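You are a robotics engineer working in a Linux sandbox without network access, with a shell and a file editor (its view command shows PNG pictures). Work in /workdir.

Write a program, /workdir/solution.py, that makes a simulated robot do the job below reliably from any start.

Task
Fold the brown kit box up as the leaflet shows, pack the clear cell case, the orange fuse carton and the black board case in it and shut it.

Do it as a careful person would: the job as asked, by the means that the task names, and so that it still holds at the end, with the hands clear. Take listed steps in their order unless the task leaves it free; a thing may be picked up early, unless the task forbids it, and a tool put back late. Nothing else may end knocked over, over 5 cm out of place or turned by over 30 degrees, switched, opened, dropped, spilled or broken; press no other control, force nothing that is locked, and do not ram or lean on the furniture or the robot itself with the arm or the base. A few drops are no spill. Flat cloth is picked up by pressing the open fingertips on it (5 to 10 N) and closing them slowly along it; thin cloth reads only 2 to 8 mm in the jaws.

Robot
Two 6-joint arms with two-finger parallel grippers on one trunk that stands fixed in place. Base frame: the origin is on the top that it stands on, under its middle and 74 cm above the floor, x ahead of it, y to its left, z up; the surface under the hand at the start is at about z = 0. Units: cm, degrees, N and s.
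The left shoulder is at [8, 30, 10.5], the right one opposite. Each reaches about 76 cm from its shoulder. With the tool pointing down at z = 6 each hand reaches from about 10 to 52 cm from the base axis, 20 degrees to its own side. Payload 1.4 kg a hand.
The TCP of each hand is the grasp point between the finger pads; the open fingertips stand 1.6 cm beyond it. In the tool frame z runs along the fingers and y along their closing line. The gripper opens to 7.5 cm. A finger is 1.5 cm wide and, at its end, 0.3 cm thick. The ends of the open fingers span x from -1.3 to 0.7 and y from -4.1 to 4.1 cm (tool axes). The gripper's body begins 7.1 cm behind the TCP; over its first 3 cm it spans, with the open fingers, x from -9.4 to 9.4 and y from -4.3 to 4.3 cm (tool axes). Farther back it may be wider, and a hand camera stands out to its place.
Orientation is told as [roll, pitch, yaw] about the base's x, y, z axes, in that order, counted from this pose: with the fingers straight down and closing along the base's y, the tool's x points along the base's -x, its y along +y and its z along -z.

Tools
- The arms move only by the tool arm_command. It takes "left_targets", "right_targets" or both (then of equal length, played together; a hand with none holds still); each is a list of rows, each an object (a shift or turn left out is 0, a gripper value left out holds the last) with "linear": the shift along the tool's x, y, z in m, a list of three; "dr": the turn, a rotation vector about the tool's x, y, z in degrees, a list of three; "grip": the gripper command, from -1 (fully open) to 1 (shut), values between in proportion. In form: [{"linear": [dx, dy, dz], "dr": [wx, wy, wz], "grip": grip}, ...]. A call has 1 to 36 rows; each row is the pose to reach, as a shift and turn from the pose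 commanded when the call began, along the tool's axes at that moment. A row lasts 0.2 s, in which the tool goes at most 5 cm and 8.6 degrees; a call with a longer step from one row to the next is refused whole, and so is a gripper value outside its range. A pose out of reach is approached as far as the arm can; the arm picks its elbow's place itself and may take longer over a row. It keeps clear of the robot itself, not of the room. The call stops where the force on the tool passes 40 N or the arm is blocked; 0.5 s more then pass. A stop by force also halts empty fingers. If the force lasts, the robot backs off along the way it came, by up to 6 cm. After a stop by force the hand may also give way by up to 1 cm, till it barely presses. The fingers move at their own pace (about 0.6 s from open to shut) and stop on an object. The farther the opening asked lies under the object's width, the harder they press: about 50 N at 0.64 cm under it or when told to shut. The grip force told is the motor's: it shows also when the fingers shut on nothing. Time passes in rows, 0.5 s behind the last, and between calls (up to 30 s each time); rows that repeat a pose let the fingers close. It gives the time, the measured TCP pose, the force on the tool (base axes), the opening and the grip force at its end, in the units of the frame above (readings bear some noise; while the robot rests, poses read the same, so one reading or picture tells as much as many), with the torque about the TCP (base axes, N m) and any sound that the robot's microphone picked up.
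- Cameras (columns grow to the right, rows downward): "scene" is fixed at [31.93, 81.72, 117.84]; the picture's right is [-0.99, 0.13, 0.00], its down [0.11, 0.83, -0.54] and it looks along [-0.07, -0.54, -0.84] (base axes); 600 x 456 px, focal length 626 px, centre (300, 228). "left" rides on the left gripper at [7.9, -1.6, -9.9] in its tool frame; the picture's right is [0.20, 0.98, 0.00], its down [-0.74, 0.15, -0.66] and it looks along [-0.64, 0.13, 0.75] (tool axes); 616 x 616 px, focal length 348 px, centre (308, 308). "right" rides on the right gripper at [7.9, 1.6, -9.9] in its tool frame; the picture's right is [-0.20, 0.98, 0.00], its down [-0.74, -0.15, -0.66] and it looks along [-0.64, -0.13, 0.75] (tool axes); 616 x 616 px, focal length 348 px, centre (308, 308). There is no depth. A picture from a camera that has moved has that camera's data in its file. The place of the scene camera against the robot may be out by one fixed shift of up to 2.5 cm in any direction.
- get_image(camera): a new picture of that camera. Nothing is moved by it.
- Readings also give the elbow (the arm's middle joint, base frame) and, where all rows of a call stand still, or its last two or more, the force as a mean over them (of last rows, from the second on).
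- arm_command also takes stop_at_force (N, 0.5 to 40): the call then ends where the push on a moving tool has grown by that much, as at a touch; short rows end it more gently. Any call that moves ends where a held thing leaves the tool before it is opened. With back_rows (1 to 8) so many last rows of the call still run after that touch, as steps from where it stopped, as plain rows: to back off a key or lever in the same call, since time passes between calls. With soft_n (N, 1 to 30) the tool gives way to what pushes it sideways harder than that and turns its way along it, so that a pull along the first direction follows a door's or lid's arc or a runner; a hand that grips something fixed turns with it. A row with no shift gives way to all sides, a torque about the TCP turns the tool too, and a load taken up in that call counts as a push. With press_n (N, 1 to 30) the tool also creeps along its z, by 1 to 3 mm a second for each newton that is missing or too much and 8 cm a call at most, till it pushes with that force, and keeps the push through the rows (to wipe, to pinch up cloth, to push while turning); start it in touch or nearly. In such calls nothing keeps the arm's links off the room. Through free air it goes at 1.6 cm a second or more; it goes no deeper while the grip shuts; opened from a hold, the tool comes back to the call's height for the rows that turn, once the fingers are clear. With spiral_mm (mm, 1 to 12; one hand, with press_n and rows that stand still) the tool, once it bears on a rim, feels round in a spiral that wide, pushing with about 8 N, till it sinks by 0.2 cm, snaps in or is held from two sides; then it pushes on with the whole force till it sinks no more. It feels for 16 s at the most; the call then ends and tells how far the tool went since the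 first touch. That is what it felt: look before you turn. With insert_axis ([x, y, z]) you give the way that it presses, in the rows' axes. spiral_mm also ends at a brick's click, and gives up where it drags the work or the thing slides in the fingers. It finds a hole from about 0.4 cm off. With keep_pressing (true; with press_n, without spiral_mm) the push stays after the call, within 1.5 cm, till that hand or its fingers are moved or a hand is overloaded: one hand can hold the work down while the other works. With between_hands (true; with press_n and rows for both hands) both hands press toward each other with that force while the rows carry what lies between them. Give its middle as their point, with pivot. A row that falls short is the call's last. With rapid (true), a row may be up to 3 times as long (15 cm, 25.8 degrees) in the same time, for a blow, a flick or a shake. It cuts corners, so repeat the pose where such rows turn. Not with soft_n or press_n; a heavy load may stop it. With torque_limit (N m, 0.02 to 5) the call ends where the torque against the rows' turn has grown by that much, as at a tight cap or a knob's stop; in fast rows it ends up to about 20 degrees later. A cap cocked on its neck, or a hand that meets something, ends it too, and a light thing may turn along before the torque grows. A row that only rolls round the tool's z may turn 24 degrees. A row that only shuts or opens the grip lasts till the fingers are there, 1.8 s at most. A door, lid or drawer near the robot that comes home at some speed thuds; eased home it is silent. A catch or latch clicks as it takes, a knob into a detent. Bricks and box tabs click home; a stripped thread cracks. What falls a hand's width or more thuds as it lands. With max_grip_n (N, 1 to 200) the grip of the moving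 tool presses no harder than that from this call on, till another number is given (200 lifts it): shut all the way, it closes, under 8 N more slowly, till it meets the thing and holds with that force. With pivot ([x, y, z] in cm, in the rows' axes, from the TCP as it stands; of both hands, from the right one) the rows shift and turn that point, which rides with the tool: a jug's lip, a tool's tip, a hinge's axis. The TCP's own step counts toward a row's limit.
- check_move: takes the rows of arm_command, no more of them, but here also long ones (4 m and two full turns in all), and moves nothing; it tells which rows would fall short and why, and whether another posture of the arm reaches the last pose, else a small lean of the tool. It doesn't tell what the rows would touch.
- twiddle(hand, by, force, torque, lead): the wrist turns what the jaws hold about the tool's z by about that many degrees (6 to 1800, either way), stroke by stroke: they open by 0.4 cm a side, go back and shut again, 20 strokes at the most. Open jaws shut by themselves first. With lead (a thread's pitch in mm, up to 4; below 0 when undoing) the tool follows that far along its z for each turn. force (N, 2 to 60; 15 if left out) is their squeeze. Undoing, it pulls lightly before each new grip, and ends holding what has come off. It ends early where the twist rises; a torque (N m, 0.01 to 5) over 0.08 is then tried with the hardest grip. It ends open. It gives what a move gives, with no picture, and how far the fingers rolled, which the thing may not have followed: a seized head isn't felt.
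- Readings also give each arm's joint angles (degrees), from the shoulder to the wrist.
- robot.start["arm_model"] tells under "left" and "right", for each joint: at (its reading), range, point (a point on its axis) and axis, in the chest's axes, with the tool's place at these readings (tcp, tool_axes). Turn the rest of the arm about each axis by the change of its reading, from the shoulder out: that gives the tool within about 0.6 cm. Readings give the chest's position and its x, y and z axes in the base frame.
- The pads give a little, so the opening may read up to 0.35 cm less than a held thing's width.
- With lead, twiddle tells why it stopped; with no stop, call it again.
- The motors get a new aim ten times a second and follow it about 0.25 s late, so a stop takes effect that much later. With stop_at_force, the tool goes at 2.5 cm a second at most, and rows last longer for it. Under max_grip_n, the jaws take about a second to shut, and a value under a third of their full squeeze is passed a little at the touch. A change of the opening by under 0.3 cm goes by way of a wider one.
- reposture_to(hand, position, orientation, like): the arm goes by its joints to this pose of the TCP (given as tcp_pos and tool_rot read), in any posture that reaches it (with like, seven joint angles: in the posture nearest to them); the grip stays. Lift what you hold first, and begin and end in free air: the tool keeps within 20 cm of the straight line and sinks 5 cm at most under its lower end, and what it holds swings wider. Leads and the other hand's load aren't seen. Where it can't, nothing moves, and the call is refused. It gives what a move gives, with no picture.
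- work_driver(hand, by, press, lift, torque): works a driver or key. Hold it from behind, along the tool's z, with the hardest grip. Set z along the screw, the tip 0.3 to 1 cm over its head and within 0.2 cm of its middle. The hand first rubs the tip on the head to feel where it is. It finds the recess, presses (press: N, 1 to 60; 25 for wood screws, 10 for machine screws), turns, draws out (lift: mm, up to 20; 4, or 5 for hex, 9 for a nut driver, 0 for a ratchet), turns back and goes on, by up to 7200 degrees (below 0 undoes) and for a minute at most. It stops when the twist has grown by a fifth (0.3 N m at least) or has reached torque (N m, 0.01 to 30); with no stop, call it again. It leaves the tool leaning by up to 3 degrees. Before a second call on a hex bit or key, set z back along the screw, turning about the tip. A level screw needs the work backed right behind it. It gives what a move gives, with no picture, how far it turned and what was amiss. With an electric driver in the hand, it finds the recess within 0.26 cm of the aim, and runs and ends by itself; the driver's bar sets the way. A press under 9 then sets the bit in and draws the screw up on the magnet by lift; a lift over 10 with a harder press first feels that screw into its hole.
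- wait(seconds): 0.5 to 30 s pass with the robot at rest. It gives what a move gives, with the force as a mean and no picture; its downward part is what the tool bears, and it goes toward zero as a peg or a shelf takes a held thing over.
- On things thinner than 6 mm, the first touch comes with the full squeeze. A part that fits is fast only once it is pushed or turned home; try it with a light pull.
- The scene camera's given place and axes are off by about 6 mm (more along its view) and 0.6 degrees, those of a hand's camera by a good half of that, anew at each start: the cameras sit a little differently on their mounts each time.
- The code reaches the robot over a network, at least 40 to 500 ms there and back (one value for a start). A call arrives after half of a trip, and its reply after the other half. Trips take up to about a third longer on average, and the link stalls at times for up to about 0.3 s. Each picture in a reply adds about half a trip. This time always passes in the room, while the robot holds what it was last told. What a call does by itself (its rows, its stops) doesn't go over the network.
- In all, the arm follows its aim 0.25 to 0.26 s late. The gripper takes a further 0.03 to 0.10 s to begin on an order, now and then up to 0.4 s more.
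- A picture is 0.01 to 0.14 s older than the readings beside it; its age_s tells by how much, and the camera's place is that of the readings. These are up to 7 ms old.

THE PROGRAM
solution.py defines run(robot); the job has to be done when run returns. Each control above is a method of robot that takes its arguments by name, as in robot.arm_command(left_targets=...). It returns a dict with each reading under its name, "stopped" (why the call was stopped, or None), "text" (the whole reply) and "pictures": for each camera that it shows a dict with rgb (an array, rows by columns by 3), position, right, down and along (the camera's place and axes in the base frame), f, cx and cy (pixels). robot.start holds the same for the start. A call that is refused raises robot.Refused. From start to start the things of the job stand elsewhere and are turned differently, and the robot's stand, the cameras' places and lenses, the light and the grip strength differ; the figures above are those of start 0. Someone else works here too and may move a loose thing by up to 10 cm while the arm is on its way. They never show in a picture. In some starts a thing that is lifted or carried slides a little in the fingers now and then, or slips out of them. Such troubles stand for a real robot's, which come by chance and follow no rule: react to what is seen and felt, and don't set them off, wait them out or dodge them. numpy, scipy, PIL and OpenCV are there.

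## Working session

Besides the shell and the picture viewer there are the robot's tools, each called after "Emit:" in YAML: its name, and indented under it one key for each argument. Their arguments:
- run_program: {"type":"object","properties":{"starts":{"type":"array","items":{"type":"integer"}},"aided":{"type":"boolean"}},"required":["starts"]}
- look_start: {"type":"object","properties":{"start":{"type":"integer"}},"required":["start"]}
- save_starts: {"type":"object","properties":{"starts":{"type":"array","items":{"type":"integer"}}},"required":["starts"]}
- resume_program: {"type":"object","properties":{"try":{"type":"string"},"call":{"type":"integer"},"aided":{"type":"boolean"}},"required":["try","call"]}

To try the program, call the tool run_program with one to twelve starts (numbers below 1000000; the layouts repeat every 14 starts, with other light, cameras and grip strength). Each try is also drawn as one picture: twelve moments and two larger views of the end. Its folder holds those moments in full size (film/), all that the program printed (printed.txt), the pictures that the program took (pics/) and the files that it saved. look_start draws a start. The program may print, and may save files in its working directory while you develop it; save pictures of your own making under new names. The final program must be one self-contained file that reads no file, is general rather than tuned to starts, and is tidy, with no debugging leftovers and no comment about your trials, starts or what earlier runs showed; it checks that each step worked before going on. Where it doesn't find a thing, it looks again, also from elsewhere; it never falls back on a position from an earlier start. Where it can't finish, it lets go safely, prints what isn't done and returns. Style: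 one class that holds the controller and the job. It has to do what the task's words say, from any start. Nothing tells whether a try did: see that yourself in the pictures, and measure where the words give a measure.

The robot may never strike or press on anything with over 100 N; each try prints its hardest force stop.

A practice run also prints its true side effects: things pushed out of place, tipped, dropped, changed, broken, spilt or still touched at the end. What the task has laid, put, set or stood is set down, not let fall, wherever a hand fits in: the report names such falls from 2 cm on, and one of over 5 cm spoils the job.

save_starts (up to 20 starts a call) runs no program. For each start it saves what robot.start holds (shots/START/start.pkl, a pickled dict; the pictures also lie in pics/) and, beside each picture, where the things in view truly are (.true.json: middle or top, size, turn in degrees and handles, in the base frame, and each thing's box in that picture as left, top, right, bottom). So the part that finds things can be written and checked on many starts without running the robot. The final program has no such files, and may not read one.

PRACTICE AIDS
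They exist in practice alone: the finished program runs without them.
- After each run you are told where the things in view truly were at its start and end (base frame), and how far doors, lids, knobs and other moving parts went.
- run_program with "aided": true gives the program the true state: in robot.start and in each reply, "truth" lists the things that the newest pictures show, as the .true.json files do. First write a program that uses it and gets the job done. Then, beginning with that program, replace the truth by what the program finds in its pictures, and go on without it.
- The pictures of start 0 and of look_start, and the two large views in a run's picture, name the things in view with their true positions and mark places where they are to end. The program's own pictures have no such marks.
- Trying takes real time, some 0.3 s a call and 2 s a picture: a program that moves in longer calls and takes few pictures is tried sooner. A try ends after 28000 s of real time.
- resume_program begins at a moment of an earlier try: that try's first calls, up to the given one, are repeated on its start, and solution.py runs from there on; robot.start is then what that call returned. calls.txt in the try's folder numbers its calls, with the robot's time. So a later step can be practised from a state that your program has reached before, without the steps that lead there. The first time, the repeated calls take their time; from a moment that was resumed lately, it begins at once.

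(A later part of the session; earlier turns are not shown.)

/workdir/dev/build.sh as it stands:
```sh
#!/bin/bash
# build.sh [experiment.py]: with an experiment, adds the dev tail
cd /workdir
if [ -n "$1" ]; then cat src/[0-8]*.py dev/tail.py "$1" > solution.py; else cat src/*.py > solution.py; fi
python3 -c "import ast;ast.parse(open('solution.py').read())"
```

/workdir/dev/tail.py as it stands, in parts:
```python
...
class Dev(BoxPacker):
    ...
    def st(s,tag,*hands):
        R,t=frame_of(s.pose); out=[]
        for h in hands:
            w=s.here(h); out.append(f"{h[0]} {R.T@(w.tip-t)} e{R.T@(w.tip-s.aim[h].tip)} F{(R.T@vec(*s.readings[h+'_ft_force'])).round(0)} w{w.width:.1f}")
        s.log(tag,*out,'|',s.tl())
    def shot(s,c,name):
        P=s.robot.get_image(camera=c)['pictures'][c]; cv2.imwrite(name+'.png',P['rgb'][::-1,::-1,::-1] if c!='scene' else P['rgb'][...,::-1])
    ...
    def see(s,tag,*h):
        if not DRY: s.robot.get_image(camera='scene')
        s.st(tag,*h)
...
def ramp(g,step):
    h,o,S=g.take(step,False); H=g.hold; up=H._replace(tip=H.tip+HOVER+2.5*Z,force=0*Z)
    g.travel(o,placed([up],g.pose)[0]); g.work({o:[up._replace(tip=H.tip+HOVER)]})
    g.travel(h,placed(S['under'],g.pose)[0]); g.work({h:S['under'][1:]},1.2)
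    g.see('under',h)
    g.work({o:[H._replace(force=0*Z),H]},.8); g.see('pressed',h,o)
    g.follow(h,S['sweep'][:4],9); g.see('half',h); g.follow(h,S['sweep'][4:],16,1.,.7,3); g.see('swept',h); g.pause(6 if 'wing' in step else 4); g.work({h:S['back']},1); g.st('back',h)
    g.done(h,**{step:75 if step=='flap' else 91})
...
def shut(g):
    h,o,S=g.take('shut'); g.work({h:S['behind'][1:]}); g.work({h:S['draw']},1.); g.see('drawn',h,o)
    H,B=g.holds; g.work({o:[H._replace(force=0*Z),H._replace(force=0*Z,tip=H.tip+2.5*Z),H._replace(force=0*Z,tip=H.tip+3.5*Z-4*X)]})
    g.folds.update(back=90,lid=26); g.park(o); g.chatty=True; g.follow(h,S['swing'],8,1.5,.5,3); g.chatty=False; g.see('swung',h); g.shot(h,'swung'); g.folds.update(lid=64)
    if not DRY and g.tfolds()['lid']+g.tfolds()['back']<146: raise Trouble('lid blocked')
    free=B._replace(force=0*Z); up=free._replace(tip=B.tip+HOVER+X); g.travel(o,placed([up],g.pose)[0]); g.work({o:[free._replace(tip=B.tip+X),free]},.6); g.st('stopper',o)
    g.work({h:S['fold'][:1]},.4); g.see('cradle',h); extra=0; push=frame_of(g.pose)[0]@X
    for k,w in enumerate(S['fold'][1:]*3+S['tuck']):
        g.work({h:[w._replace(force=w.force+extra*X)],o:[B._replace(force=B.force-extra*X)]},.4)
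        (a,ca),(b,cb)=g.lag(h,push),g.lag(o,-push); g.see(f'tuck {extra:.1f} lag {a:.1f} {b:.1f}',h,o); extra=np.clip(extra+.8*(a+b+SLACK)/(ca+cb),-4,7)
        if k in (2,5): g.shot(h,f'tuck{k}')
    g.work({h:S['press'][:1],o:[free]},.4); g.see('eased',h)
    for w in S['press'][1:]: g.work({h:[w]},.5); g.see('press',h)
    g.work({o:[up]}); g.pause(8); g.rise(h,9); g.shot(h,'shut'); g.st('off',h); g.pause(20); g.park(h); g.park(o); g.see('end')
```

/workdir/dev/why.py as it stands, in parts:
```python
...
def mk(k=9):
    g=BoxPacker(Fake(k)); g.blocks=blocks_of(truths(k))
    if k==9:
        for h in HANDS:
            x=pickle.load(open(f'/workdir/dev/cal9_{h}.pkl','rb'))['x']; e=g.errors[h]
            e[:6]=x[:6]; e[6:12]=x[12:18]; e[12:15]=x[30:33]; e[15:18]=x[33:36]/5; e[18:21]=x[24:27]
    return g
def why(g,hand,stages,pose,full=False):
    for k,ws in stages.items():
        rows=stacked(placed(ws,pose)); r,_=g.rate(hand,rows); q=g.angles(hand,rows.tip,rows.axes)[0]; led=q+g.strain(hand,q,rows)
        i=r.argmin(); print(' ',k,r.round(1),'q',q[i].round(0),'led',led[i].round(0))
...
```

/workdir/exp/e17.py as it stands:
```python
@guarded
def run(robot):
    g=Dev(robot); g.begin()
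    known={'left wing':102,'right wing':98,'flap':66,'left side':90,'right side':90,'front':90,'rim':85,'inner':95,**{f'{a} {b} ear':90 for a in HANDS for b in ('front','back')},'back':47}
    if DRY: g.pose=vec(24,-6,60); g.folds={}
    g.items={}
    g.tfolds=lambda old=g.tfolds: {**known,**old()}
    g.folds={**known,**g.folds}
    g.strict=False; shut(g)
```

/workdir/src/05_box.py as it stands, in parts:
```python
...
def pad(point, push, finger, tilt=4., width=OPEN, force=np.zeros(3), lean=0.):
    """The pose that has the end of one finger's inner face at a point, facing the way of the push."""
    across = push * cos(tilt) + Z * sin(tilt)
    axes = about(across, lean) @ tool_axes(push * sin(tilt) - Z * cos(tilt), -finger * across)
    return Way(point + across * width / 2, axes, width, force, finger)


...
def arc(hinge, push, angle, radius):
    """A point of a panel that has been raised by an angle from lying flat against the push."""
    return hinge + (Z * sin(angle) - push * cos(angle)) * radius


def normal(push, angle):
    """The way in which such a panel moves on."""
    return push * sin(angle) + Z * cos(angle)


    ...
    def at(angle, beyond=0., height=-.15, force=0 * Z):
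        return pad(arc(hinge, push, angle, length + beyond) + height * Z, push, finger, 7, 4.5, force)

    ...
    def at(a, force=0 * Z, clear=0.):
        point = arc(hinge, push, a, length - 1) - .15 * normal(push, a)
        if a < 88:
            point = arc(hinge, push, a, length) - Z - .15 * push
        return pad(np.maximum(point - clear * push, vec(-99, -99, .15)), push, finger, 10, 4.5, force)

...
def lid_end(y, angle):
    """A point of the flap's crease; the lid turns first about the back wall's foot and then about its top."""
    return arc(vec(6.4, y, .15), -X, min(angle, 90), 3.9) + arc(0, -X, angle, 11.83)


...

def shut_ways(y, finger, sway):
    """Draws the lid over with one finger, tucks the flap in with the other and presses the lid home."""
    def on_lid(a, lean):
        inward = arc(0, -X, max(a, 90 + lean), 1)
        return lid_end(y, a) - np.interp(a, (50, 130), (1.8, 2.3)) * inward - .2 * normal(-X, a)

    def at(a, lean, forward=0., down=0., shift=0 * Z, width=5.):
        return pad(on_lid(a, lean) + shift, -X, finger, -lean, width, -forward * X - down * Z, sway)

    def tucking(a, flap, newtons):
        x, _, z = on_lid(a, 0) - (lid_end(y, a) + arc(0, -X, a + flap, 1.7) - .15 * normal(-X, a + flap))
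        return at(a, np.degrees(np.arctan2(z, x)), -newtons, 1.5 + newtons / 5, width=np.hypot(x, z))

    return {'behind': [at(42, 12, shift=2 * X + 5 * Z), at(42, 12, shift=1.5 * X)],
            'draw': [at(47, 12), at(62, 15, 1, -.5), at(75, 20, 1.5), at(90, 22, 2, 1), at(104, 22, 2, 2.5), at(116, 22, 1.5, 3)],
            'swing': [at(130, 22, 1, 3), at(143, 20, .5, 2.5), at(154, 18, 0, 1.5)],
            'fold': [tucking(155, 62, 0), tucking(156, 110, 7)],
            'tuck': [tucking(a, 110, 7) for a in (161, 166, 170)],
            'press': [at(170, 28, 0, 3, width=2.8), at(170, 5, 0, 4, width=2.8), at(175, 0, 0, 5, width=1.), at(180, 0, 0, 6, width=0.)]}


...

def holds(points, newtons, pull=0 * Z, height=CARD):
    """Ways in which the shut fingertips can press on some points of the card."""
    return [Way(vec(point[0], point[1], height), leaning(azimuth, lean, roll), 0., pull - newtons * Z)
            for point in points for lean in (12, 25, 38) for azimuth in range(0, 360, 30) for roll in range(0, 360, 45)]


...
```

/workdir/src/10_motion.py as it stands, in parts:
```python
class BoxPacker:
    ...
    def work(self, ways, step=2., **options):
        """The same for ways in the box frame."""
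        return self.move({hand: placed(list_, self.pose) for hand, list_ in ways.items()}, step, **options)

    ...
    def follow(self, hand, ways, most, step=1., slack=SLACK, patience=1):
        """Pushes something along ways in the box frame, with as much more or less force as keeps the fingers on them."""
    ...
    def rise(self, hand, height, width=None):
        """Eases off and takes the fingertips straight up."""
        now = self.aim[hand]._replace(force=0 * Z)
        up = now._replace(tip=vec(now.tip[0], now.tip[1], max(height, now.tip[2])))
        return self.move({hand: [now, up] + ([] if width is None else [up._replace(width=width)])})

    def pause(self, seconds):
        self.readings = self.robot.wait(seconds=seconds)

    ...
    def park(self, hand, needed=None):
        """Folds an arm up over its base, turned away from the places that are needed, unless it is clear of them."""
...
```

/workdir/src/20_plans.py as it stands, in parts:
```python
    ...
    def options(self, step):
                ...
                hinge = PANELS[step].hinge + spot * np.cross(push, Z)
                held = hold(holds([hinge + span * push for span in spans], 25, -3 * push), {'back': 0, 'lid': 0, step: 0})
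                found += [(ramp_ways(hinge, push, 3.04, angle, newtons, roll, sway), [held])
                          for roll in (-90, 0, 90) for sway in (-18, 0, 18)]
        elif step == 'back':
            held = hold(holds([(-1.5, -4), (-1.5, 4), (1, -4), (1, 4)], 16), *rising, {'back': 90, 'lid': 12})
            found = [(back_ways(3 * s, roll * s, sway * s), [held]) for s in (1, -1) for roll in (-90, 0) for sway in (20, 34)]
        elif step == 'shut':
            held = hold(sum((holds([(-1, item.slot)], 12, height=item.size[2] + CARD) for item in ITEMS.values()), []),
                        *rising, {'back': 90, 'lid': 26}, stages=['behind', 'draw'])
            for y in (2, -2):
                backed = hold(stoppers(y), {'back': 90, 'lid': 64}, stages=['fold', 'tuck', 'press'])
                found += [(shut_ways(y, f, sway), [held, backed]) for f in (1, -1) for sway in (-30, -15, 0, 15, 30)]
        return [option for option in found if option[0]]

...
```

Emit:
resume_program:
  try: "068_start9"
  call: 513
  aided: true

```text
start 9: the program ran to its end; ended at 1391 s after 28 calls; force stops 0; side effects: kit box lid is still touched; kit box flap is still touched; picture: runs/069_start9/film.png
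truly, at the start (base frame, cm): brown kit box middle [20.9, -14.1, 0.2], turned 139.0 degrees; clear cell case middle [0.9, -11.5, 1.2], turned 148.0 degrees; brown kit box inside top [20.8, -14.3, 0.3], turned 139.0 degrees; orange fuse carton middle [20.2, 21.5, 1.4], turned -114.0 degrees; black board case middle [10.8, -47.2, 1.1], turned 38.0 degrees; parts bin middle [53.5, 35.0, 6.3], turned -90.0 degrees; brown kit box left side middle [29.2, -21.5, 0.2], turned to 0.0 degrees (shut 90.0, open 0.0); brown kit box left front ear middle [34.8, -15.1, 0.2], turned to 0.0 degrees (shut 90.0, open 0.0); brown kit box left back ear middle [23.7, -27.7, 0.2], turned to 0.0 degrees (shut 90.0, open 0.0); leaflet middle [54.7, -15.6, 13.3], turned -85.0 degrees; brown kit box left lid wing middle [17.6, -33.2, 0.2], turned to 0.0 degrees (shut 90.0, open 0.0); brown kit box front wall middle [26.4, -7.8, 0.2], turned to -0.0 degrees (shut 90.0, open 0.0); brown kit box back wall middle [15.3, -20.4, 0.2], turned to -0.0 degrees (shut 90.0, open 0.0); brown kit box wall top middle [27.9, -6.1, 0.2], turned to -0.0 degrees (shut 90.0, open 0.0); brown kit box inner wall middle [29.4, -4.4, 0.2], turned to 0.0 degrees (shut 90.0, open 0.0); brown kit box lid middle [10.2, -26.3, 0.2], turned to -0.0 degrees (shut 90.0, open 0.0)
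truly, at the end (base frame, cm): brown kit box middle [23.4, -7.2, 0.1], turned -30.0 degrees; clear cell case middle [19.3, -4.8, 1.4], turned 150.0 degrees; brown kit box lid flap middle [21.0, -11.2, 10.2], turned to 57.7 degrees (shut 90.0, open 0.0); brown kit box lid middle [24.2, -5.8, 7.4], turned to 56.0 degrees (shut 90.0, open 0.0); brown kit box wall top middle [20.3, -12.4, 4.1], turned to 82.8 degrees (shut 90.0, open 0.0); brown kit box inner wall middle [20.5, -12.1, 2.2], turned to 96.1 degrees (shut 90.0, open 0.0); brown kit box front wall middle [20.1, -12.7, 2.1], turned to 89.3 degrees (shut 90.0, open 0.0); brown kit box left lid wing middle [16.5, -2.4, 6.4], turned to 102.5 degrees (shut 90.0, open 0.0); brown kit box right side middle [31.3, -11.8, 2.1], turned to 89.0 degrees (shut 90.0, open 0.0); brown kit box back wall middle [26.7, -1.6, 2.1], turned to 89.3 degrees (shut 90.0, open 0.0); brown kit box right back ear middle [32.5, -5.5, 2.1], turned to 89.6 degrees (shut 90.0, open 0.0); brown kit box left side middle [15.5, -2.5, 2.1], turned to 90.1 degrees (shut 90.0, open 0.0); brown kit box left back ear middle [20.5, 1.5, 2.1], turned to 92.5 degrees (shut 90.0, open 0.0); leaflet middle [54.9, -15.6, 13.3], turned -86.0 degrees; parts bin middle [53.5, 35.0, 6.3], turned -90.0 degrees
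truly, parts that move: brown kit box left side turns from 90 (shut) to 0 (open) degrees: 0 at the start, 0 to 90.4 on the way, 90.1 at the end; brown kit box left front ear turns from 90 (shut) to 0 (open) degrees: 0 at the start, 0 to 0 on the way, 0 at the end; brown kit box left back ear turns from 90 (shut) to 0 (open) degrees: 0 at the start, 0 to 92.9 on the way, 92.5 at the end; brown kit box left lid wing turns from 90 (shut) to 0 (open) degrees: 0 at the start, 0 to 172 on the way, 102.5 at the end; brown kit box front wall turns from 90 (shut) to 0 (open) degrees: -0 at the start, -0 to 89.3 on the way, 89.3 at the end; brown kit box back wall turns from 90 (shut) to 0 (open) degrees: -0 at the start, -0 to 90.8 on the way, 89.3 at the end; brown kit box wall top turns from 90 (shut) to 0 (open) degrees: -0 at the start, -0 to 82.8 on the way, 82.8 at the end; brown kit box inner wall turns from 90 (shut) to 0 (open) degrees: 0 at the start, 0 to 96.1 on the way, 96.1 at the end
TROUBLE lid blocked
```

```bash
cd /workdir; d=$(ls -d runs/* | tail -1); cut -c1-170 $d/log.txt | grep -vE 'found|slide' | sed 's/ box\[.*//'; ls $d $d/film; cat dev/mont.py
```

```text
#6 t1344 PLAN shut 0.8 right [18.2 -2.  13.2] 1 hold [-1.   5.   2.6] [ 0.3 -0.5 -0.8]
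#8 t1351 hold l [-1.2  5.2  2.2] e[-0.2  0.2 -0.4] F[ 1.  1. 12.] w0.0 | LW=103 RW=98 flap=66 LS=90 RS=89 front=89 rim=83 inner=96 LFE=90 LBE=92 RFE=90 RBE=90 back=46 box
#12 t1361 drawn r [-0.6 -2.  11. ] e[-0.6 -0.  -0.9] F[8. 0. 3.] w5.1 l [-1.2  5.2  2.2] e[-0.2  0.2 -0.4] F[ 1.  1. 12.] w0.0 | RBE=92 back=91 lid=31
#16 t1378   f3.2 lag-0.8 r [-1.5 -2.1 10.6] e[-0.6 -0.1 -0.6] F[ 6. -0.  3.] w5.0 | flap=54
#17 t1380   f2.8 lag-0.3 r [-2.1 -2.1 10.3] e[-0.2 -0.1 -0.3] F[ 6. -0.  4.] w5.0 | lid=34
#18 t1381   f2.7 lag0.0 r [-2.6 -2.1  9.8] e[ 0.  -0.1  0. ] F[4. 0. 4.] w5.0 | lid=38
#19 t1382   f3.5 lag-0.3 r [-2.9 -2.   9.6] e[-0.3 -0.  -0.2] F[ 5. -2.  4.] w5.0 | lid=41
#20 t1383   f3.5 lag-0.3 r [-3.7 -2.1  8.8] e[-0.2 -0.1 -0.2] F[ 3. -1.  2.] w5.0 | lid=48
#21 t1385   f3.3 lag0.3 r [-3.8 -2.1  8.6] e[ 0.2 -0.1  0.3] F[1. 1. 2.] w5.0 | flap=63
#22 t1386   f4.8 lag-0.1 r [-4.1 -2.   8.3] e[-0.2 -0.  -0.1] F[-0. -1.  3.] w5.0 | flap=60 lid=53
#23 t1386   f5.6 lag-0.1 r [-4.1 -2.1  8.3] e[-0.2 -0.1 -0.1] F[3. 0. 4.] w5.0 | 
#24 t1388   f5.9 lag0.4 r [-4.2 -2.1  8.1] e[ 0.2 -0.1  0.4] F[1. 0. 8.] w5.1 | flap=58 RBE=90 lid=55
#25 t1389   f8.0 lag0.4 r [-4.3 -2.1  8. ] e[ 0.2 -0.1  0.4] F[1. 1. 8.] w5.1 | 
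#26 t1391   f8.0 lag0.4 r [-4.3 -2.2  8. ] e[ 0.2 -0.2  0.4] F[-0.  1.  7.] w5.1 | 
#27 t1391 swung r [-4.3 -2.2  8. ] e[ 0.2 -0.2  0.4] F[-0.  1.  7.] w5.1 | 
TROUBLE lid blocked
runs/069_start9:
calls.txt
film
film.png
log.txt
pics
printed.txt
solution.py
swung.png

runs/069_start9/film:
00_801s.png
01_847s.png
02_939s.png
03_991s.png
04_1046s.png
05_1103s.png
06_1229s.png
07_1325s.png
08_1333s.png
09_1333s.png
10_1391s.png
11_1391s.png
import sys,pickle,numpy as np
from PIL import Image
def load(f):
    if f.endswith('.pkl'):
        P=pickle.load(open(f,'rb')); im=Image.fromarray(P['rgb'])
    else: im=Image.open(f).convert('RGB')
    if im.size[0]==im.size[1]: im=im.rotate(180)
    return im
if __name__=='__main__':
    out=sys.argv[1]; cols=int(sys.argv[2]); sc=float(sys.argv[3]); ims=[load(f) for f in sys.argv[4:]]
    ims=[i.resize((int(i.size[0]*sc),int(i.size[1]*sc)),Image.LANCZOS) for i in ims]
    w=max(i.size[0] for i in ims); h=max(i.size[1] for i in ims)
    W=Image.new('RGB',(w*cols,h*((len(ims)+cols-1)//cols)))
    for k,i in enumerate(ims): W.paste(i,(w*(k%cols),h*(k//cols)))
    W.save(out)
```

View /workdir/runs/069_start9/swung.png

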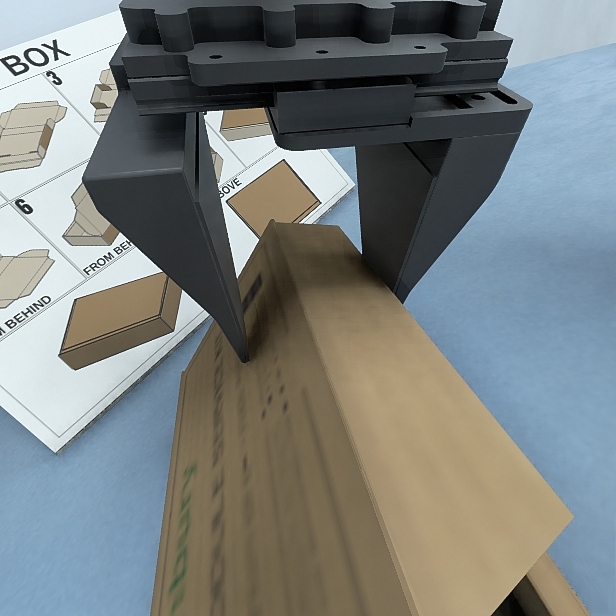

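```bash
cd /workdir; export OMP_NUM_THREADS=1
python3 - <<'E'
p='src/05_box.py'; s=open(p).read()
s=s.replace("shift=0 * Z, width=5.):","shift=0 * Z, width=6.8):")
s=s.replace("""[at(130, 22, 1, 3), at(143, 20, .5, 2.5), at(154, 18, 0, 1.5)]""","""[at(130, 18, 1, 3), at(143, 8, .5, 2.5), at(152, -5, 0, 2.5)]""")
s=s.replace("[tucking(155, 62, 0), tucking(156, 110, 7)]","[at(152, -12, 0, 2.5, width=3.8), tucking(153, 66, 1), tucking(154, 88, 6), tucking(156, 110, 8)]").replace("tucking(a, 110, 7) for","tucking(a, 110, 8) for")
s=s.replace("1.5 + newtons / 5,","2.5 + newtons / 5,")
open(p,'w').write(s)
p='dev/tail.py'; s=open(p).read()
s=s.replace("g.work({h:S['fold'][:1]},.4); g.see('cradle',h);","g.work({h:S['fold'][:2]},.4); g.see('cradle',h); g.shot(h,'cradle');")
s=s.replace("enumerate(S['fold'][1:]*3+S['tuck'])","enumerate(S['fold'][2:3]*2+S['fold'][3:]*2+S['tuck'])").replace("if k in (2,5): g.shot","if k in (1,3,6): g.shot")
s=s.replace("g.see('swung',h); g.shot(h,'swung');","g.see('swung',h);").replace("g.chatty=True; g.follow(h,S['swing']","g.follow(h,S['swing']")
open(p,'w').write(s)
E
dev/build.sh exp/e17.py; time python3 dev/dry.py 9; cut -c1-150 /tmp/dry/log.txt | head -3
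```

```text
#7 t8 PLAN shut 0.6 right [17.3 -2.  13.1] 1 hold [-1.   5.   2.6] [ 0.3 -0.5 -0.8]
#9 t14 hold l [-1.3  7.2 -1.7] e[-0.3  2.2 -4.3] F[-1.  0. -1.] w0.0 | RW=98 flap=66 RS=90 RFE=90 RBE=90 box[  20.9  -14.1 -131. ]
#12 t24 drawn r [-2.9 -1.7 10.1] e[-2.1  0.3 -1.4] F[ 1. -1. -0.] w6.8 l [-1.3  7.2 -1.7] e[-0.3  2.2 -4.3] F[-1.  0. -1.] w0.0 |  box[  20.9  -14.1 -
real	0m1.348s
user	0m1.005s
sys	0m0.249s
```

Emit:
resume_program:
  try: "068_start9"
  call: 513
  aided: true

```text
start 9: the program ran to its end; ended at 1392 s after 26 calls; force stops 0; side effects: kit box lid is still touched; picture: runs/070_start9/film.png
truly, at the start (base frame, cm): brown kit box middle [20.9, -14.1, 0.2], turned 139.0 degrees; clear cell case middle [0.9, -11.5, 1.2], turned 148.0 degrees; brown kit box inside top [20.8, -14.3, 0.3], turned 139.0 degrees; orange fuse carton middle [20.2, 21.5, 1.4], turned -114.0 degrees; black board case middle [10.8, -47.2, 1.1], turned 38.0 degrees; parts bin middle [53.5, 35.0, 6.3], turned -90.0 degrees; brown kit box left side middle [29.2, -21.5, 0.2], turned to 0.0 degrees (shut 90.0, open 0.0); brown kit box left front ear middle [34.8, -15.1, 0.2], turned to 0.0 degrees (shut 90.0, open 0.0); brown kit box left back ear middle [23.7, -27.7, 0.2], turned to 0.0 degrees (shut 90.0, open 0.0); leaflet middle [54.7, -15.6, 13.3], turned -85.0 degrees; brown kit box left lid wing middle [17.6, -33.2, 0.2], turned to 0.0 degrees (shut 90.0, open 0.0); brown kit box front wall middle [26.4, -7.8, 0.2], turned to -0.0 degrees (shut 90.0, open 0.0); brown kit box back wall middle [15.3, -20.4, 0.2], turned to -0.0 degrees (shut 90.0, open 0.0); brown kit box wall top middle [27.9, -6.1, 0.2], turned to -0.0 degrees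 (shut 90.0, open 0.0); brown kit box inner wall middle [29.4, -4.4, 0.2], turned to 0.0 degrees (shut 90.0, open 0.0); brown kit box lid middle [10.2, -26.3, 0.2], turned to -0.0 degrees (shut 90.0, open 0.0)
truly, at the end (base frame, cm): brown kit box middle [21.0, -9.5, 0.2], turned -32.0 degrees; clear cell case middle [17.1, -6.8, 1.5], turned 148.0 degrees; brown kit box inside top [21.1, -9.3, 0.3], turned -32.0 degrees; orange fuse carton middle [21.2, -9.2, 1.7], turned 148.0 degrees; black board case middle [25.6, -12.1, 1.4], turned 147.0 degrees; brown kit box lid middle [22.8, -6.6, 9.2], turned to 29.7 degrees (shut 90.0, open 0.0); brown kit box lid flap middle [20.4, -10.4, 14.1], turned to 65.4 degrees (shut 90.0, open 0.0); brown kit box wall top middle [17.8, -14.6, 4.1], turned to 82.8 degrees (shut 90.0, open 0.0); brown kit box back wall middle [24.4, -4.1, 2.1], turned to 90.7 degrees (shut 90.0, open 0.0); brown kit box inner wall middle [18.0, -14.3, 2.2], turned to 96.1 degrees (shut 90.0, open 0.0); brown kit box right side middle [28.8, -14.4, 2.1], turned to 89.0 degrees (shut 90.0, open 0.0); brown kit box left lid wing middle [15.0, -3.3, 8.7], turned to 102.5 degrees (shut 90.0, open 0.0); brown kit box front wall middle [17.6, -14.9, 2.1], turned to 89.3 degrees (shut 90.0, open 0.0); brown kit box left back ear middle [18.3, -0.7, 2.1], turned to 92.5 degrees (shut 90.0, open 0.0); brown kit box left side middle [13.3, -4.6, 2.1], turned to 90.2 degrees (shut 90.0, open 0.0); leaflet middle [54.9, -15.6, 13.3], turned -86.0 degrees
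truly, parts that move: brown kit box left side turns from 90 (shut) to 0 (open) degrees: 0 at the start, 0 to 90.2 on the way, 90.2 at the end; brown kit box left front ear turns from 90 (shut) to 0 (open) degrees: 0 at the start, 0 to 0 on the way, 0 at the end; brown kit box left back ear turns from 90 (shut) to 0 (open) degrees: 0 at the start, 0 to 92.5 on the way, 92.5 at the end; brown kit box left lid wing turns from 90 (shut) to 0 (open) degrees: 0 at the start, 0 to 102.6 on the way, 102.5 at the end; brown kit box front wall turns from 90 (shut) to 0 (open) degrees: -0 at the start, -0 to 89.3 on the way, 89.3 at the end; brown kit box back wall turns from 90 (shut) to 0 (open) degrees: -0 at the start, -0 to 90.8 on the way, 90.7 at the end; brown kit box wall top turns from 90 (shut) to 0 (open) degrees: -0 at the start, -0 to 82.8 on the way, 82.8 at the end; brown kit box inner wall turns from 90 (shut) to 0 (open) degrees: 0 at the start, 0 to 96.1 on the way, 96.1 at the end
TROUBLE lid blocked
```

```bash
cd /workdir; d=$(ls -d runs/* | tail -1); cut -c1-190 $d/log.txt | grep -vE 'found|slide' | sed 's/ box\[.*//'; python3 dev/mont.py /tmp/m.png 3 .6 $d/cradle.png $d/tuck*.png $d/shut.png $d/film/11*
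```

```text
#6 t1344 PLAN shut 0.6 right [17.3 -2.  13.1] 1 hold [-1.   5.   2.6] [ 0.3 -0.5 -0.8]
#8 t1351 hold l [-1.2  5.2  2.2] e[-0.2  0.2 -0.4] F[ 1.  1. 12.] w0.0 | LW=103 RW=98 flap=66 LS=90 RS=89 front=89 rim=83 inner=96 LFE=90 LBE=92 RFE=90 RBE=90 back=46
#12 t1361 drawn r [-1.5 -2.  10.6] e[-0.7 -0.  -0.9] F[6. 0. 2.] w6.9 l [-1.2  5.2  2.2] e[-0.2  0.2 -0.4] F[ 1.  2. 12.] w0.0 | back=91 lid=31
#26 t1392 swung r [-4.2 -1.9  8.7] e[ 1.1  0.1 -0.3] F[-1. -1.  2.] w6.8 | 
TROUBLE lid blockedTraceback (most recent call last):
  File "/workdir/dev/mont.py", line 10, in <module>
    out=sys.argv[1]; cols=int(sys.argv[2]); sc=float(sys.argv[3]); ims=[load(f) for f in sys.argv[4:]]
                                                                        ~~~~^^^
  File "/workdir/dev/mont.py", line 6, in load
    else: im=Image.open(f).convert('RGB')
             ~~~~~~~~~~^^^
    fp = builtins.open(filename, "rb")
FileNotFoundError: [Errno 2] No such file or directory: 'runs/070_start9/cradle.png'
```

View /tmp/m.png

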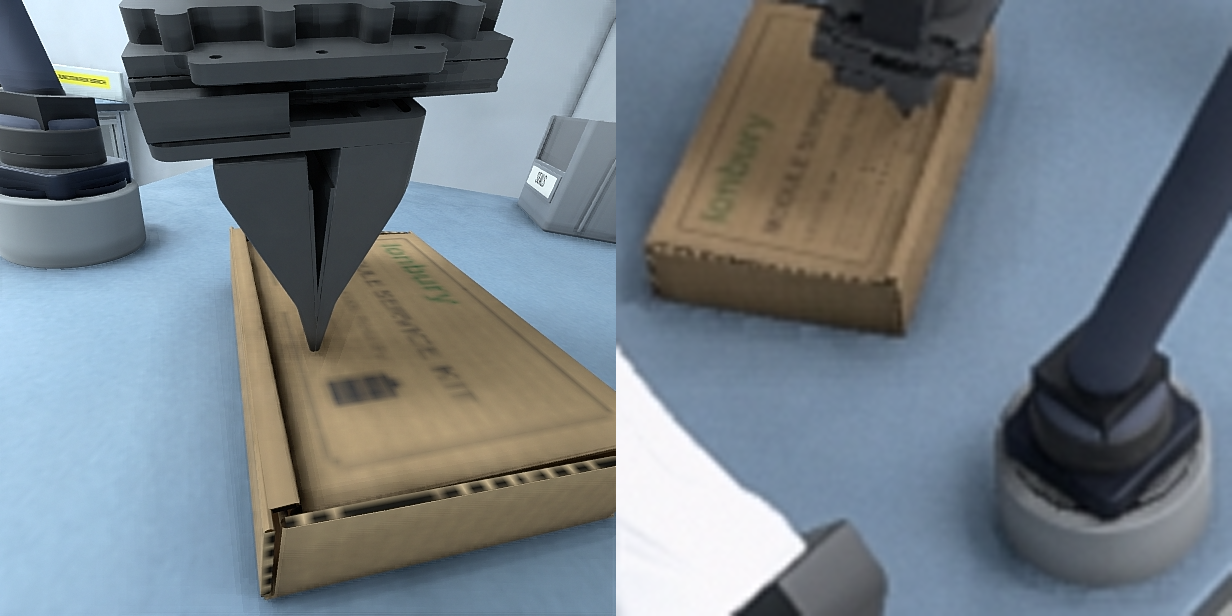

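```bash
cd /workdir; export OMP_NUM_THREADS=1
python3 - <<'E'
p='src/05_box.py'; s=open(p).read()
s=s.replace("at(116, 22, 1.5, 3)],","at(116, 22, 1.5, 3), at(131, 18, 1, 3.5)],")
s=s.replace("[at(130, 18, 1, 3), at(143, 8, .5, 2.5), at(152, -5, 0, 2.5)]","[at(143, 8, 0, 4), at(152, -5, 0, 3.5)]")
open(p,'w').write(s)
p='src/20_plans.py'; s=open(p).read()
s=s.replace("holds([(-1, item.slot)], 12,","holds([(-2.5, 1.2 * item.slot)], 12,").replace("{'back': 90, 'lid': 26}, stages","{'back': 90, 'lid': 41}, stages")
open(p,'w').write(s)
E
cat dev/why.py dev/load.py; cat > /tmp/q.py <<'E'
exec(open('/workdir/dev/why.py').read())
g=mk() if 'mk' in dir() else None
E
dev/build.sh exp/e17.py; time python3 dev/dry.py 9; cut -c1-150 /tmp/dry/log.txt | head -3
```

```text
exec(open('/workdir/dev/load.py').read())
def mk(k=9):
    g=BoxPacker(Fake(k)); g.blocks=blocks_of(truths(k))
    if k==9:
        for h in HANDS:
            x=pickle.load(open(f'/workdir/dev/cal9_{h}.pkl','rb'))['x']; e=g.errors[h]
            e[:6]=x[:6]; e[6:12]=x[12:18]; e[12:15]=x[30:33]; e[15:18]=x[33:36]/5; e[18:21]=x[24:27]
    return g
def why(g,hand,stages,pose,full=False):
    for k,ws in stages.items():
        rows=stacked(placed(ws,pose)); r,_=g.rate(hand,rows); q=g.angles(hand,rows.tip,rows.axes)[0]; led=q+g.strain(hand,q,rows)
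        i=r.argmin(); print(' ',k,r.round(1),'q',q[i].round(0),'led',led[i].round(0))
def terms(g,hand,ways,pose):
    rows=stacked(placed(ways,pose)); q,reach=g.angles(hand,rows.tip,rows.axes); led=q+g.strain(hand,q,rows); true=q+g.errors[hand][:6]
    m=np.minimum(np.minimum(led,q)-LIMITS[0],LIMITS[1]-np.maximum(led,q))/3
    T={f'j{k}':m[:,k] for k in range(6)}; T['stiff']=(np.minimum(q[:,2],led[:,2])-25)/3; T['reach']=reach*5
    mid=balls(hand,true,rows.width); T['body']=np.minimum(g.body_room(hand,mid),g.body_room(hand,balls(hand,led,rows.width)))
    T['table']=(mid[:,WRIST:-4,2]-BALLS[WRIST:-4,4]).min(-1); T['all']=g.rate(hand,rows)[0]+.01
    k=min(T,key=lambda k:T[k].min()); return round(float(T[k].min()),1),k,int(T[k].argmin())
import glob,pickle,json,time,sys
for _f in [None]:
    _src=''.join(open(f).read() for f in sorted(glob.glob('/workdir/src/*.py')))
    exec(compile(_src,'/workdir/build.py','exec')); open('/workdir/build.py','w').write(_src)
np.set_printoptions(precision=2,suppress=True,linewidth=170)
class Fake:
    def __init__(s,k): s.start=pickle.load(open(f'/workdir/shots/{k}/start.pkl','rb'))
def truths(k):
    T={}
    for f in glob.glob(f'/workdir/shots/{k}/pics/*.true.json'):
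        J=json.load(open(f))
        for t in (J if isinstance(J,list) else J['things']): T[t['name']]=t
    return T
def blocks_of(T):
    B=[]
    if 'leaflet' in T: t=T['leaflet']; B.append(block(t['centre'],t['yaw'],t['size'],22))
    if 'parts bin' in T: t=T['parts bin']; B.append(block(t['centre'],t['yaw'],t['size']))
    return B
#7 t8 PLAN shut 0.4 right [17.3 -2.  13.1] 1 hold [-2.5  6.   2.6] [ 0.3 -0.5 -0.8]
#9 t16 hold l [-2.6  8.3 -2.1] e[-0.1  2.3 -4.7] F[-1.  0. -1.] w0.0 | RW=98 flap=66 RS=90 RFE=90 RBE=90 box[  20.9  -14.1 -131. ]
#12 t26 drawn r [-5.4 -1.8  8.9] e[-2.5  0.2 -1.4] F[ 1. -1. -0.] w6.8 l [-2.6  8.3 -2.1] e[-0.1  2.3 -4.7] F[-1.  0. -1.] w0.0 |  box[  20.9  -14.1 -
real	0m1.829s
user	0m1.312s
sys	0m0.359s
```

```bash
cd /workdir; export OMP_NUM_THREADS=1
python3 - <<'E'
p='dev/tail.py'; s=open(p).read()
s=s.replace("H._replace(force=0*Z,tip=H.tip+2.5*Z),H._replace(force=0*Z,tip=H.tip+3.5*Z-4*X)]})\n    g.folds.update(back=90,lid=26)","H._replace(force=0*Z,tip=H.tip+2*Z-H.axes[:,2]),H._replace(force=0*Z,tip=H.tip+3*Z-2*H.axes[:,2]-3.5*X)]})\n    g.see('left',h); g.folds.update(back=90,lid=41)")
open(p,'w').write(s)
E
dev/build.sh exp/e17.py; python3 dev/dry.py 9; tail -1 /tmp/dry/log.txt; rm /tmp/m.png
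```

```text
#45 t97 end |  box[  20.9  -14.1 -131. ]
```

Emit:
resume_program:
  try: "068_start9"
  call: 513
  aided: true

```text
start 9: the program ran to its end; ended at 1451 s after 59 calls; force stops 0; side effects: none; picture: runs/071_start9/film.png
truly, at the start (base frame, cm): brown kit box middle [20.9, -14.1, 0.2], turned 139.0 degrees; clear cell case middle [0.9, -11.5, 1.2], turned 148.0 degrees; brown kit box inside top [20.8, -14.3, 0.3], turned 139.0 degrees; orange fuse carton middle [20.2, 21.5, 1.4], turned -114.0 degrees; black board case middle [10.8, -47.2, 1.1], turned 38.0 degrees; parts bin middle [53.5, 35.0, 6.3], turned -90.0 degrees; brown kit box left side middle [29.2, -21.5, 0.2], turned to 0.0 degrees (shut 90.0, open 0.0); brown kit box left front ear middle [34.8, -15.1, 0.2], turned to 0.0 degrees (shut 90.0, open 0.0); brown kit box left back ear middle [23.7, -27.7, 0.2], turned to 0.0 degrees (shut 90.0, open 0.0); leaflet middle [54.7, -15.6, 13.3], turned -85.0 degrees; brown kit box left lid wing middle [17.6, -33.2, 0.2], turned to 0.0 degrees (shut 90.0, open 0.0); brown kit box front wall middle [26.4, -7.8, 0.2], turned to -0.0 degrees (shut 90.0, open 0.0); brown kit box back wall middle [15.3, -20.4, 0.2], turned to -0.0 degrees (shut 90.0, open 0.0); brown kit box wall top middle [27.9, -6.1, 0.2], turned to -0.0 degrees (shut 90.0, open 0.0); brown kit box inner wall middle [29.4, -4.4, 0.2], turned to 0.0 degrees (shut 90.0, open 0.0); brown kit box lid middle [10.2, -26.3, 0.2], turned to -0.0 degrees (shut 90.0, open 0.0)
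truly, at the end (base frame, cm): brown kit box middle [23.5, -6.1, 0.2], turned -32.0 degrees; clear cell case middle [19.5, -3.6, 1.5], turned 148.0 degrees; brown kit box inside top [23.6, -6.0, 0.3], turned -32.0 degrees; orange fuse carton middle [23.7, -5.9, 1.7], turned 148.0 degrees; black board case middle [28.1, -8.7, 1.4], turned 147.0 degrees; brown kit box wall top middle [20.3, -11.3, 4.1], turned to 84.5 degrees (shut 90.0, open 0.0); brown kit box front wall middle [20.2, -11.6, 2.1], turned to 89.2 degrees (shut 90.0, open 0.0); brown kit box inner wall middle [20.5, -11.0, 2.2], turned to 94.4 degrees (shut 90.0, open 0.0); brown kit box right side middle [31.3, -10.9, 2.1], turned to 89.6 degrees (shut 90.0, open 0.0); brown kit box lid middle [23.9, -5.5, 4.2], turned to 92.0 degrees (shut 90.0, open 0.0); brown kit box left back ear middle [20.8, 2.7, 2.1], turned to 89.3 degrees (shut 90.0, open 0.0); brown kit box left lid wing middle [16.6, -1.3, 2.8], turned to 101.7 degrees (shut 90.0, open 0.0); brown kit box left side middle [15.7, -1.3, 2.1], turned to 90.1 degrees (shut 90.0, open 0.0); brown kit box back wall middle [26.9, -0.5, 2.1], turned to 86.7 degrees (shut 90.0, open 0.0); parts bin middle [53.5, 35.0, 6.3], turned -90.0 degrees; leaflet middle [54.9, -15.6, 13.3], turned -86.0 degrees
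truly, parts that move: brown kit box left side turns from 90 (shut) to 0 (open) degrees: 0 at the start, 0 to 90.2 on the way, 90.1 at the end; brown kit box left front ear turns from 90 (shut) to 0 (open) degrees: 0 at the start, 0 to 0 on the way, 0 at the end; brown kit box left back ear turns from 90 (shut) to 0 (open) degrees: 0 at the start, 0 to 92.5 on the way, 89.3 at the end; brown kit box left lid wing turns from 90 (shut) to 0 (open) degrees: 0 at the start, 0 to 102.6 on the way, 101.7 at the end; brown kit box front wall turns from 90 (shut) to 0 (open) degrees: -0 at the start, -0 to 89.3 on the way, 89.2 at the end; brown kit box back wall turns from 90 (shut) to 0 (open) degrees: -0 at the start, -0 to 90.8 on the way, 86.7 at the end; brown kit box wall top turns from 90 (shut) to 0 (open) degrees: -0 at the start, -0 to 84.6 on the way, 84.5 at the end; brown kit box inner wall turns from 90 (shut) to 0 (open) degrees: 0 at the start, 0 to 96.1 on the way, 94.4 at the end
```

```bash
cd /workdir; d=$(ls -d runs/* | tail -1); cut -c1-190 $d/log.txt | grep -vE 'found|slide' ; python3 dev/mont.py /tmp/m.png 3 .6 $(ls $d/cradle.png $d/tuck*.png $d/shut.png $d/film/11* 2>/dev/null)
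```

```text
#6 t1344 PLAN shut 0.4 right [17.3 -2.  13.1] 1 hold [-2.5  6.   2.6] [ 0.4 -0.2 -0.9]
#8 t1355 hold l [-2.7  6.1  2.7] e[-0.2  0.1  0.1] F[-0.  0. 14.] w0.0 | LW=103 RW=98 flap=66 LS=90 RS=89 front=89 rim=84 inner=95 LFE=90 LBE=92 RFE=90 RBE=90 back=46 box[23.9 -5.9 59. ]
#12 t1366 drawn r [-3.4 -2.2  9.6] e[-0.5 -0.2 -0.7] F[ 6. -3.  2.] w6.9 l [-2.7  6.1  2.6] e[-0.2  0.1  0. ] F[ 1.  0. 14.] w0.0 | back=91 lid=44 box[23.9 -5.9 59. ]
#14 t1369 left r [-4.3 -1.9  9.5] e[-1.4  0.1 -0.8] F[ 3. -2.  3.] w6.9 | flap=54 lid=46 box[23.3 -6.4 57. ]
#21 t1381 swung r [-5.3 -2.1  8.5] e[-0.  -0.1 -0.5] F[-7.  2. -2.] w6.8 | lid=60 box[23.3 -6.4 57. ]
#23 t1387 stopper l [ 6.9 -1.8  2. ] e[-0.1  0.2  0.1] F[2. 3. 1.] w0.0 |  box[23.3 -6.4 57. ]
#25 t1390 cradle r [-3.9 -2.   8.3] e[-0.2 -0.  -0.2] F[ 4. -2.  2.] w3.7 | flap=76 back=89 lid=63 box[23.4 -6.4 57. ]
#28 t1393 tuck 0.0 lag -0.8 -0.9 r [-2.8 -2.1  8.3] e[ 0.8 -0.1  0.2] F[-1. -1.  3.] w3.2 l [ 6.2 -1.8  2.3] e[-0.9  0.2  0.3] F[6. 1. 1.] w0.0 | flap=112 back=83 lid=69 box[23.4 -6.4 58. ]
#30 t1394 tuck -1.0 lag -0.7 -0.8 r [-2.9 -2.1  8.2] e[ 0.7 -0.1  0.1] F[-2.  0.  3.] w3.2 l [ 6.2 -1.8  2.2] e[-0.8  0.2  0.2] F[ 4. -3.  0.] w0.0 | flap=110 box[23.4 -6.4 58. ]
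#33 t1396 tuck -2.0 lag -0.9 -0.8 r [-2.5 -2.3  8.1] e[ 0.9 -0.3  0.5] F[-0. -1.  4.] w2.4 l [ 6.2 -1.8  2.1] e[-0.8  0.2  0.2] F[3. 1. 1.] w0.0 | flap=131 LBE=89 box[23.4 -6.4 58. ]
#35 t1398 tuck -3.1 lag -1.2 -0.8 r [-2.2 -2.4  8.3] e[ 1.2 -0.4  0.6] F[-0.  0.  4.] w2.6 l [ 6.2 -1.8  2.2] e[-0.8  0.2  0.2] F[2. 1. 2.] w0.0 | flap=133 lid=65 box[23.4 -6.5 58. ]
#38 t1400 tuck -4.0 lag -1.2 -0.8 r [-2.5 -2.5  7.3] e[ 1.2 -0.5  0.6] F[ 3. -0.  5.] w2.6 l [ 6.2 -1.8  2.1] e[-0.8  0.2  0.2] F[3. 0. 0.] w0.0 | lid=70 box[23.4 -6.5 58. ]
#40 t1402 tuck -4.0 lag -1.0 -0.8 r [-2.9 -2.4  6.5] e[ 1.  -0.4  0.6] F[2. 0. 5.] w2.6 l [ 6.2 -1.8  2.1] e[-0.8  0.2  0.2] F[ 2. -1.  1.] w0.0 | lid=75 box[23.4 -6.5 58. ]
#42 t1403 tuck -4.0 lag -0.8 -0.8 r [-3.3 -2.4  5.6] e[ 0.8 -0.4  0.4] F[ 3. -1.  3.] w2.7 l [ 6.2 -1.8  2.1] e[-0.8  0.2  0.2] F[ 1. -0.  1.] w0.0 | back=85 lid=80 box[23.4 -6.5 58. ]
#45 t1405 eased r [-4.3 -2.3  4.8] e[-0.1 -0.3 -0.4] F[ 2. -1.  1.] w2.8 | flap=124 back=91 box[23.4 -6.5 58. ]
#47 t1407 press r [-3.9 -2.4  6.1] e[ 0.5 -0.4  0.3] F[-6.  0.  4.] w3.0 | flap=113 back=85 box[23.4 -6.5 58. ]
#49 t1408 press r [-3.5 -2.3  6.1] e[ 0.1 -0.3  1. ] F[-9. -1.  8.] w3.1 | flap=109 box[23.5 -6.1 59. ]
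#51 t1410 press r [-3.4 -2.3  3.6] e[-0.3 -0.3 -0.7] F[-2.  1.  4.] w1.0 | flap=87 back=90 lid=93 box[23.5 -6.1 59. ]
#55 t1422 off r [-3.4 -2.   8.6] e[-0.3 -0.  -0.4] F[-1.  0. -4.] w0.0 | back=87 box[23.5 -6.1 58. ]
#59 t1450 end |  box[23.5 -6.1 58. ]
```

View /tmp/m.png

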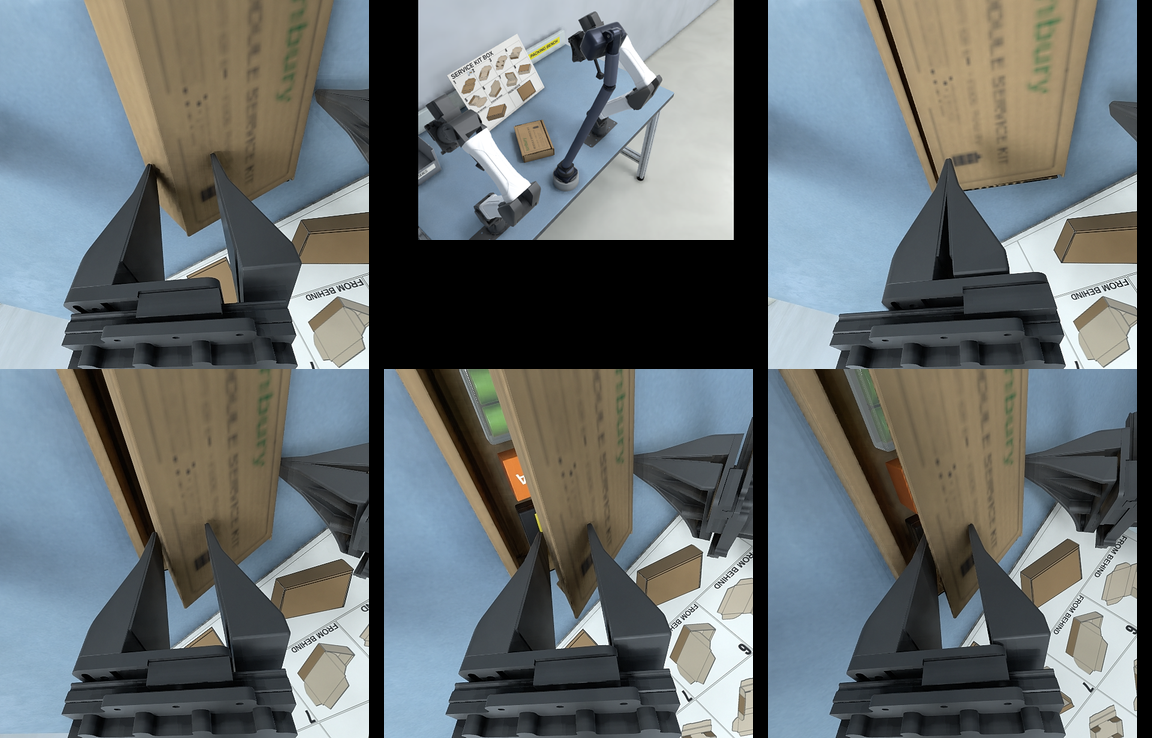

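```bash
cd /workdir; export OMP_NUM_THREADS=1
cp src/05_box.py dev/box_071.py; cp dev/tail.py dev/tail_071.py
python3 - <<'E'
p='src/05_box.py'; s=open(p).read()
a=s.index("def shut_ways"); b=s.index("def holds(")
s=s[:a]+'''def shut_ways(y, finger, sway, start):
    """Draws the lid over with one finger, folds the flap under with the other and presses the lid home."""
    def at(a, lean, forward=0., down=0., shift=0 * Z, width=6.8):
        point = lid_end(y, a) - np.interp(a, (50, 130), (1.8, 2.2)) * arc(0, -X, max(a, 90 + lean), 1) - .2 * normal(-X, a)
        return pad(point + shift, -X, finger, -lean, width, -forward * X - down * Z, sway)

    return {'behind': [at(42, start, shift=2 * X + 5 * Z), at(42, start, shift=1.5 * X)],
            'draw': [at(47, start), at(62, start + 3, 1, -.5), at(75, start + 8, 1.5), at(90, start + 10, 2, 1),
                     at(104, start + 10, 2, 2.5), at(116, start + 10, 1.5, 3), at(131, start / 2 + 6, .5, 3.5)],
            'swing': [at(143, 4, 0, 4), at(152, -8, 0, 3.5)],
            'fold': [at(152, -12, 0, 3, width=3.9), at(153, 0, 0, 3, width=3.6), at(154, 10, -1, 3, width=3.2),
                     at(156, 18, -1, 3, width=2.7)],
            'tuck': [at(a, lean, -1, 3.5, width=2.7) for a, lean in ((161, 20), (166, 22), (171, 24))],
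            'press': [at(171, 20, 0, 4, width=3.6), at(172, 5, 0, 4, width=4.4), at(176, -6, 0, 6, width=4.4),
                      at(181, -10, 0, 8, width=4.4)]}


'''+s[b:]
open(p,'w').write(s)
p='src/20_plans.py'; s=open(p).read()
a=s.index("            for y in (2, -2):"); b=s.index("        return [option for option")
s=s[:a]+"            found = [(shut_ways(y, f, sway, start), [held])\n                     for y, f, sway, start in product((2, -2), (1, -1), (-25, 0, 25), (12, -22))]\n"+s[b:]
open(p,'w').write(s)
p='dev/tail.py'; s=open(p).read()
a=s.index("    free=B._replace(force=0*Z)")
s=s[:a].replace("H,B=g.holds","H=g.hold")+'''    g.work({h:S['fold'][:2]},.4); g.see('cradle',h)
    for k,w in enumerate(S['fold'][2:]+S['tuck']+S['press']):
        g.work({h:[w]},.4); g.see(f'tuck {k}',h)
        if k in (1,4,6,8): g.shot(h,f'tuck{k}')
    g.pause(5); g.rise(h,9); g.shot(h,'shut'); g.st('off',h); g.pause(10); g.park(h); g.see('end')
'''
open(p,'w').write(s)
E
dev/build.sh exp/e17.py; python3 dev/dry.py 9; head -1 /tmp/dry/log.txt; tail -1 /tmp/dry/log.txt; rm /tmp/m.png; cat /tmp/scan8.py
```

```text
#7 t8 PLAN shut 0.5 left [16.4  2.  15.1] 1 hold [-2.5 -6.   2.5] [ 0.2  0.4 -0.9]
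#37 t66 end |  box[  20.9  -14.1 -131. ]
exec(open('/workdir/dev/why.py').read())
g=mk(9); g.pose=vec(21.2,4,89)
g.folds={'left side':90,'right side':90,'front':90,'rim':85,'inner':95,**{f'{a} {b} ear':90 for a in HANDS for b in ('front','back')},'back':14}
print('tip',g.tip_plan(g.pose,{**g.folds,'back':0},1,35)[:2])
for step,f in (('left wing',{'left wing':97}),('right wing',{'right wing':97}),('flap',{'flap':75}),('back',{'back':54}),('shut',{})):
    t=time.time(); O=g.options(step)
    r,h,S,H=g.best_plan(g.pose,O); print(step,'here',round(r,2),h,round(time.time()-t,1))
    p=g.station(O); r,h,S,H=g.best_plan(p,O); k=[o[0] is S for o in O].index(True)
    print('   station',p,round(r,2),h,'option',k,'hold',[(x.tip,x.axes[:,2]) for x in H],round(time.time()-t,1)); g.pose=p; g.folds.update(f)
```

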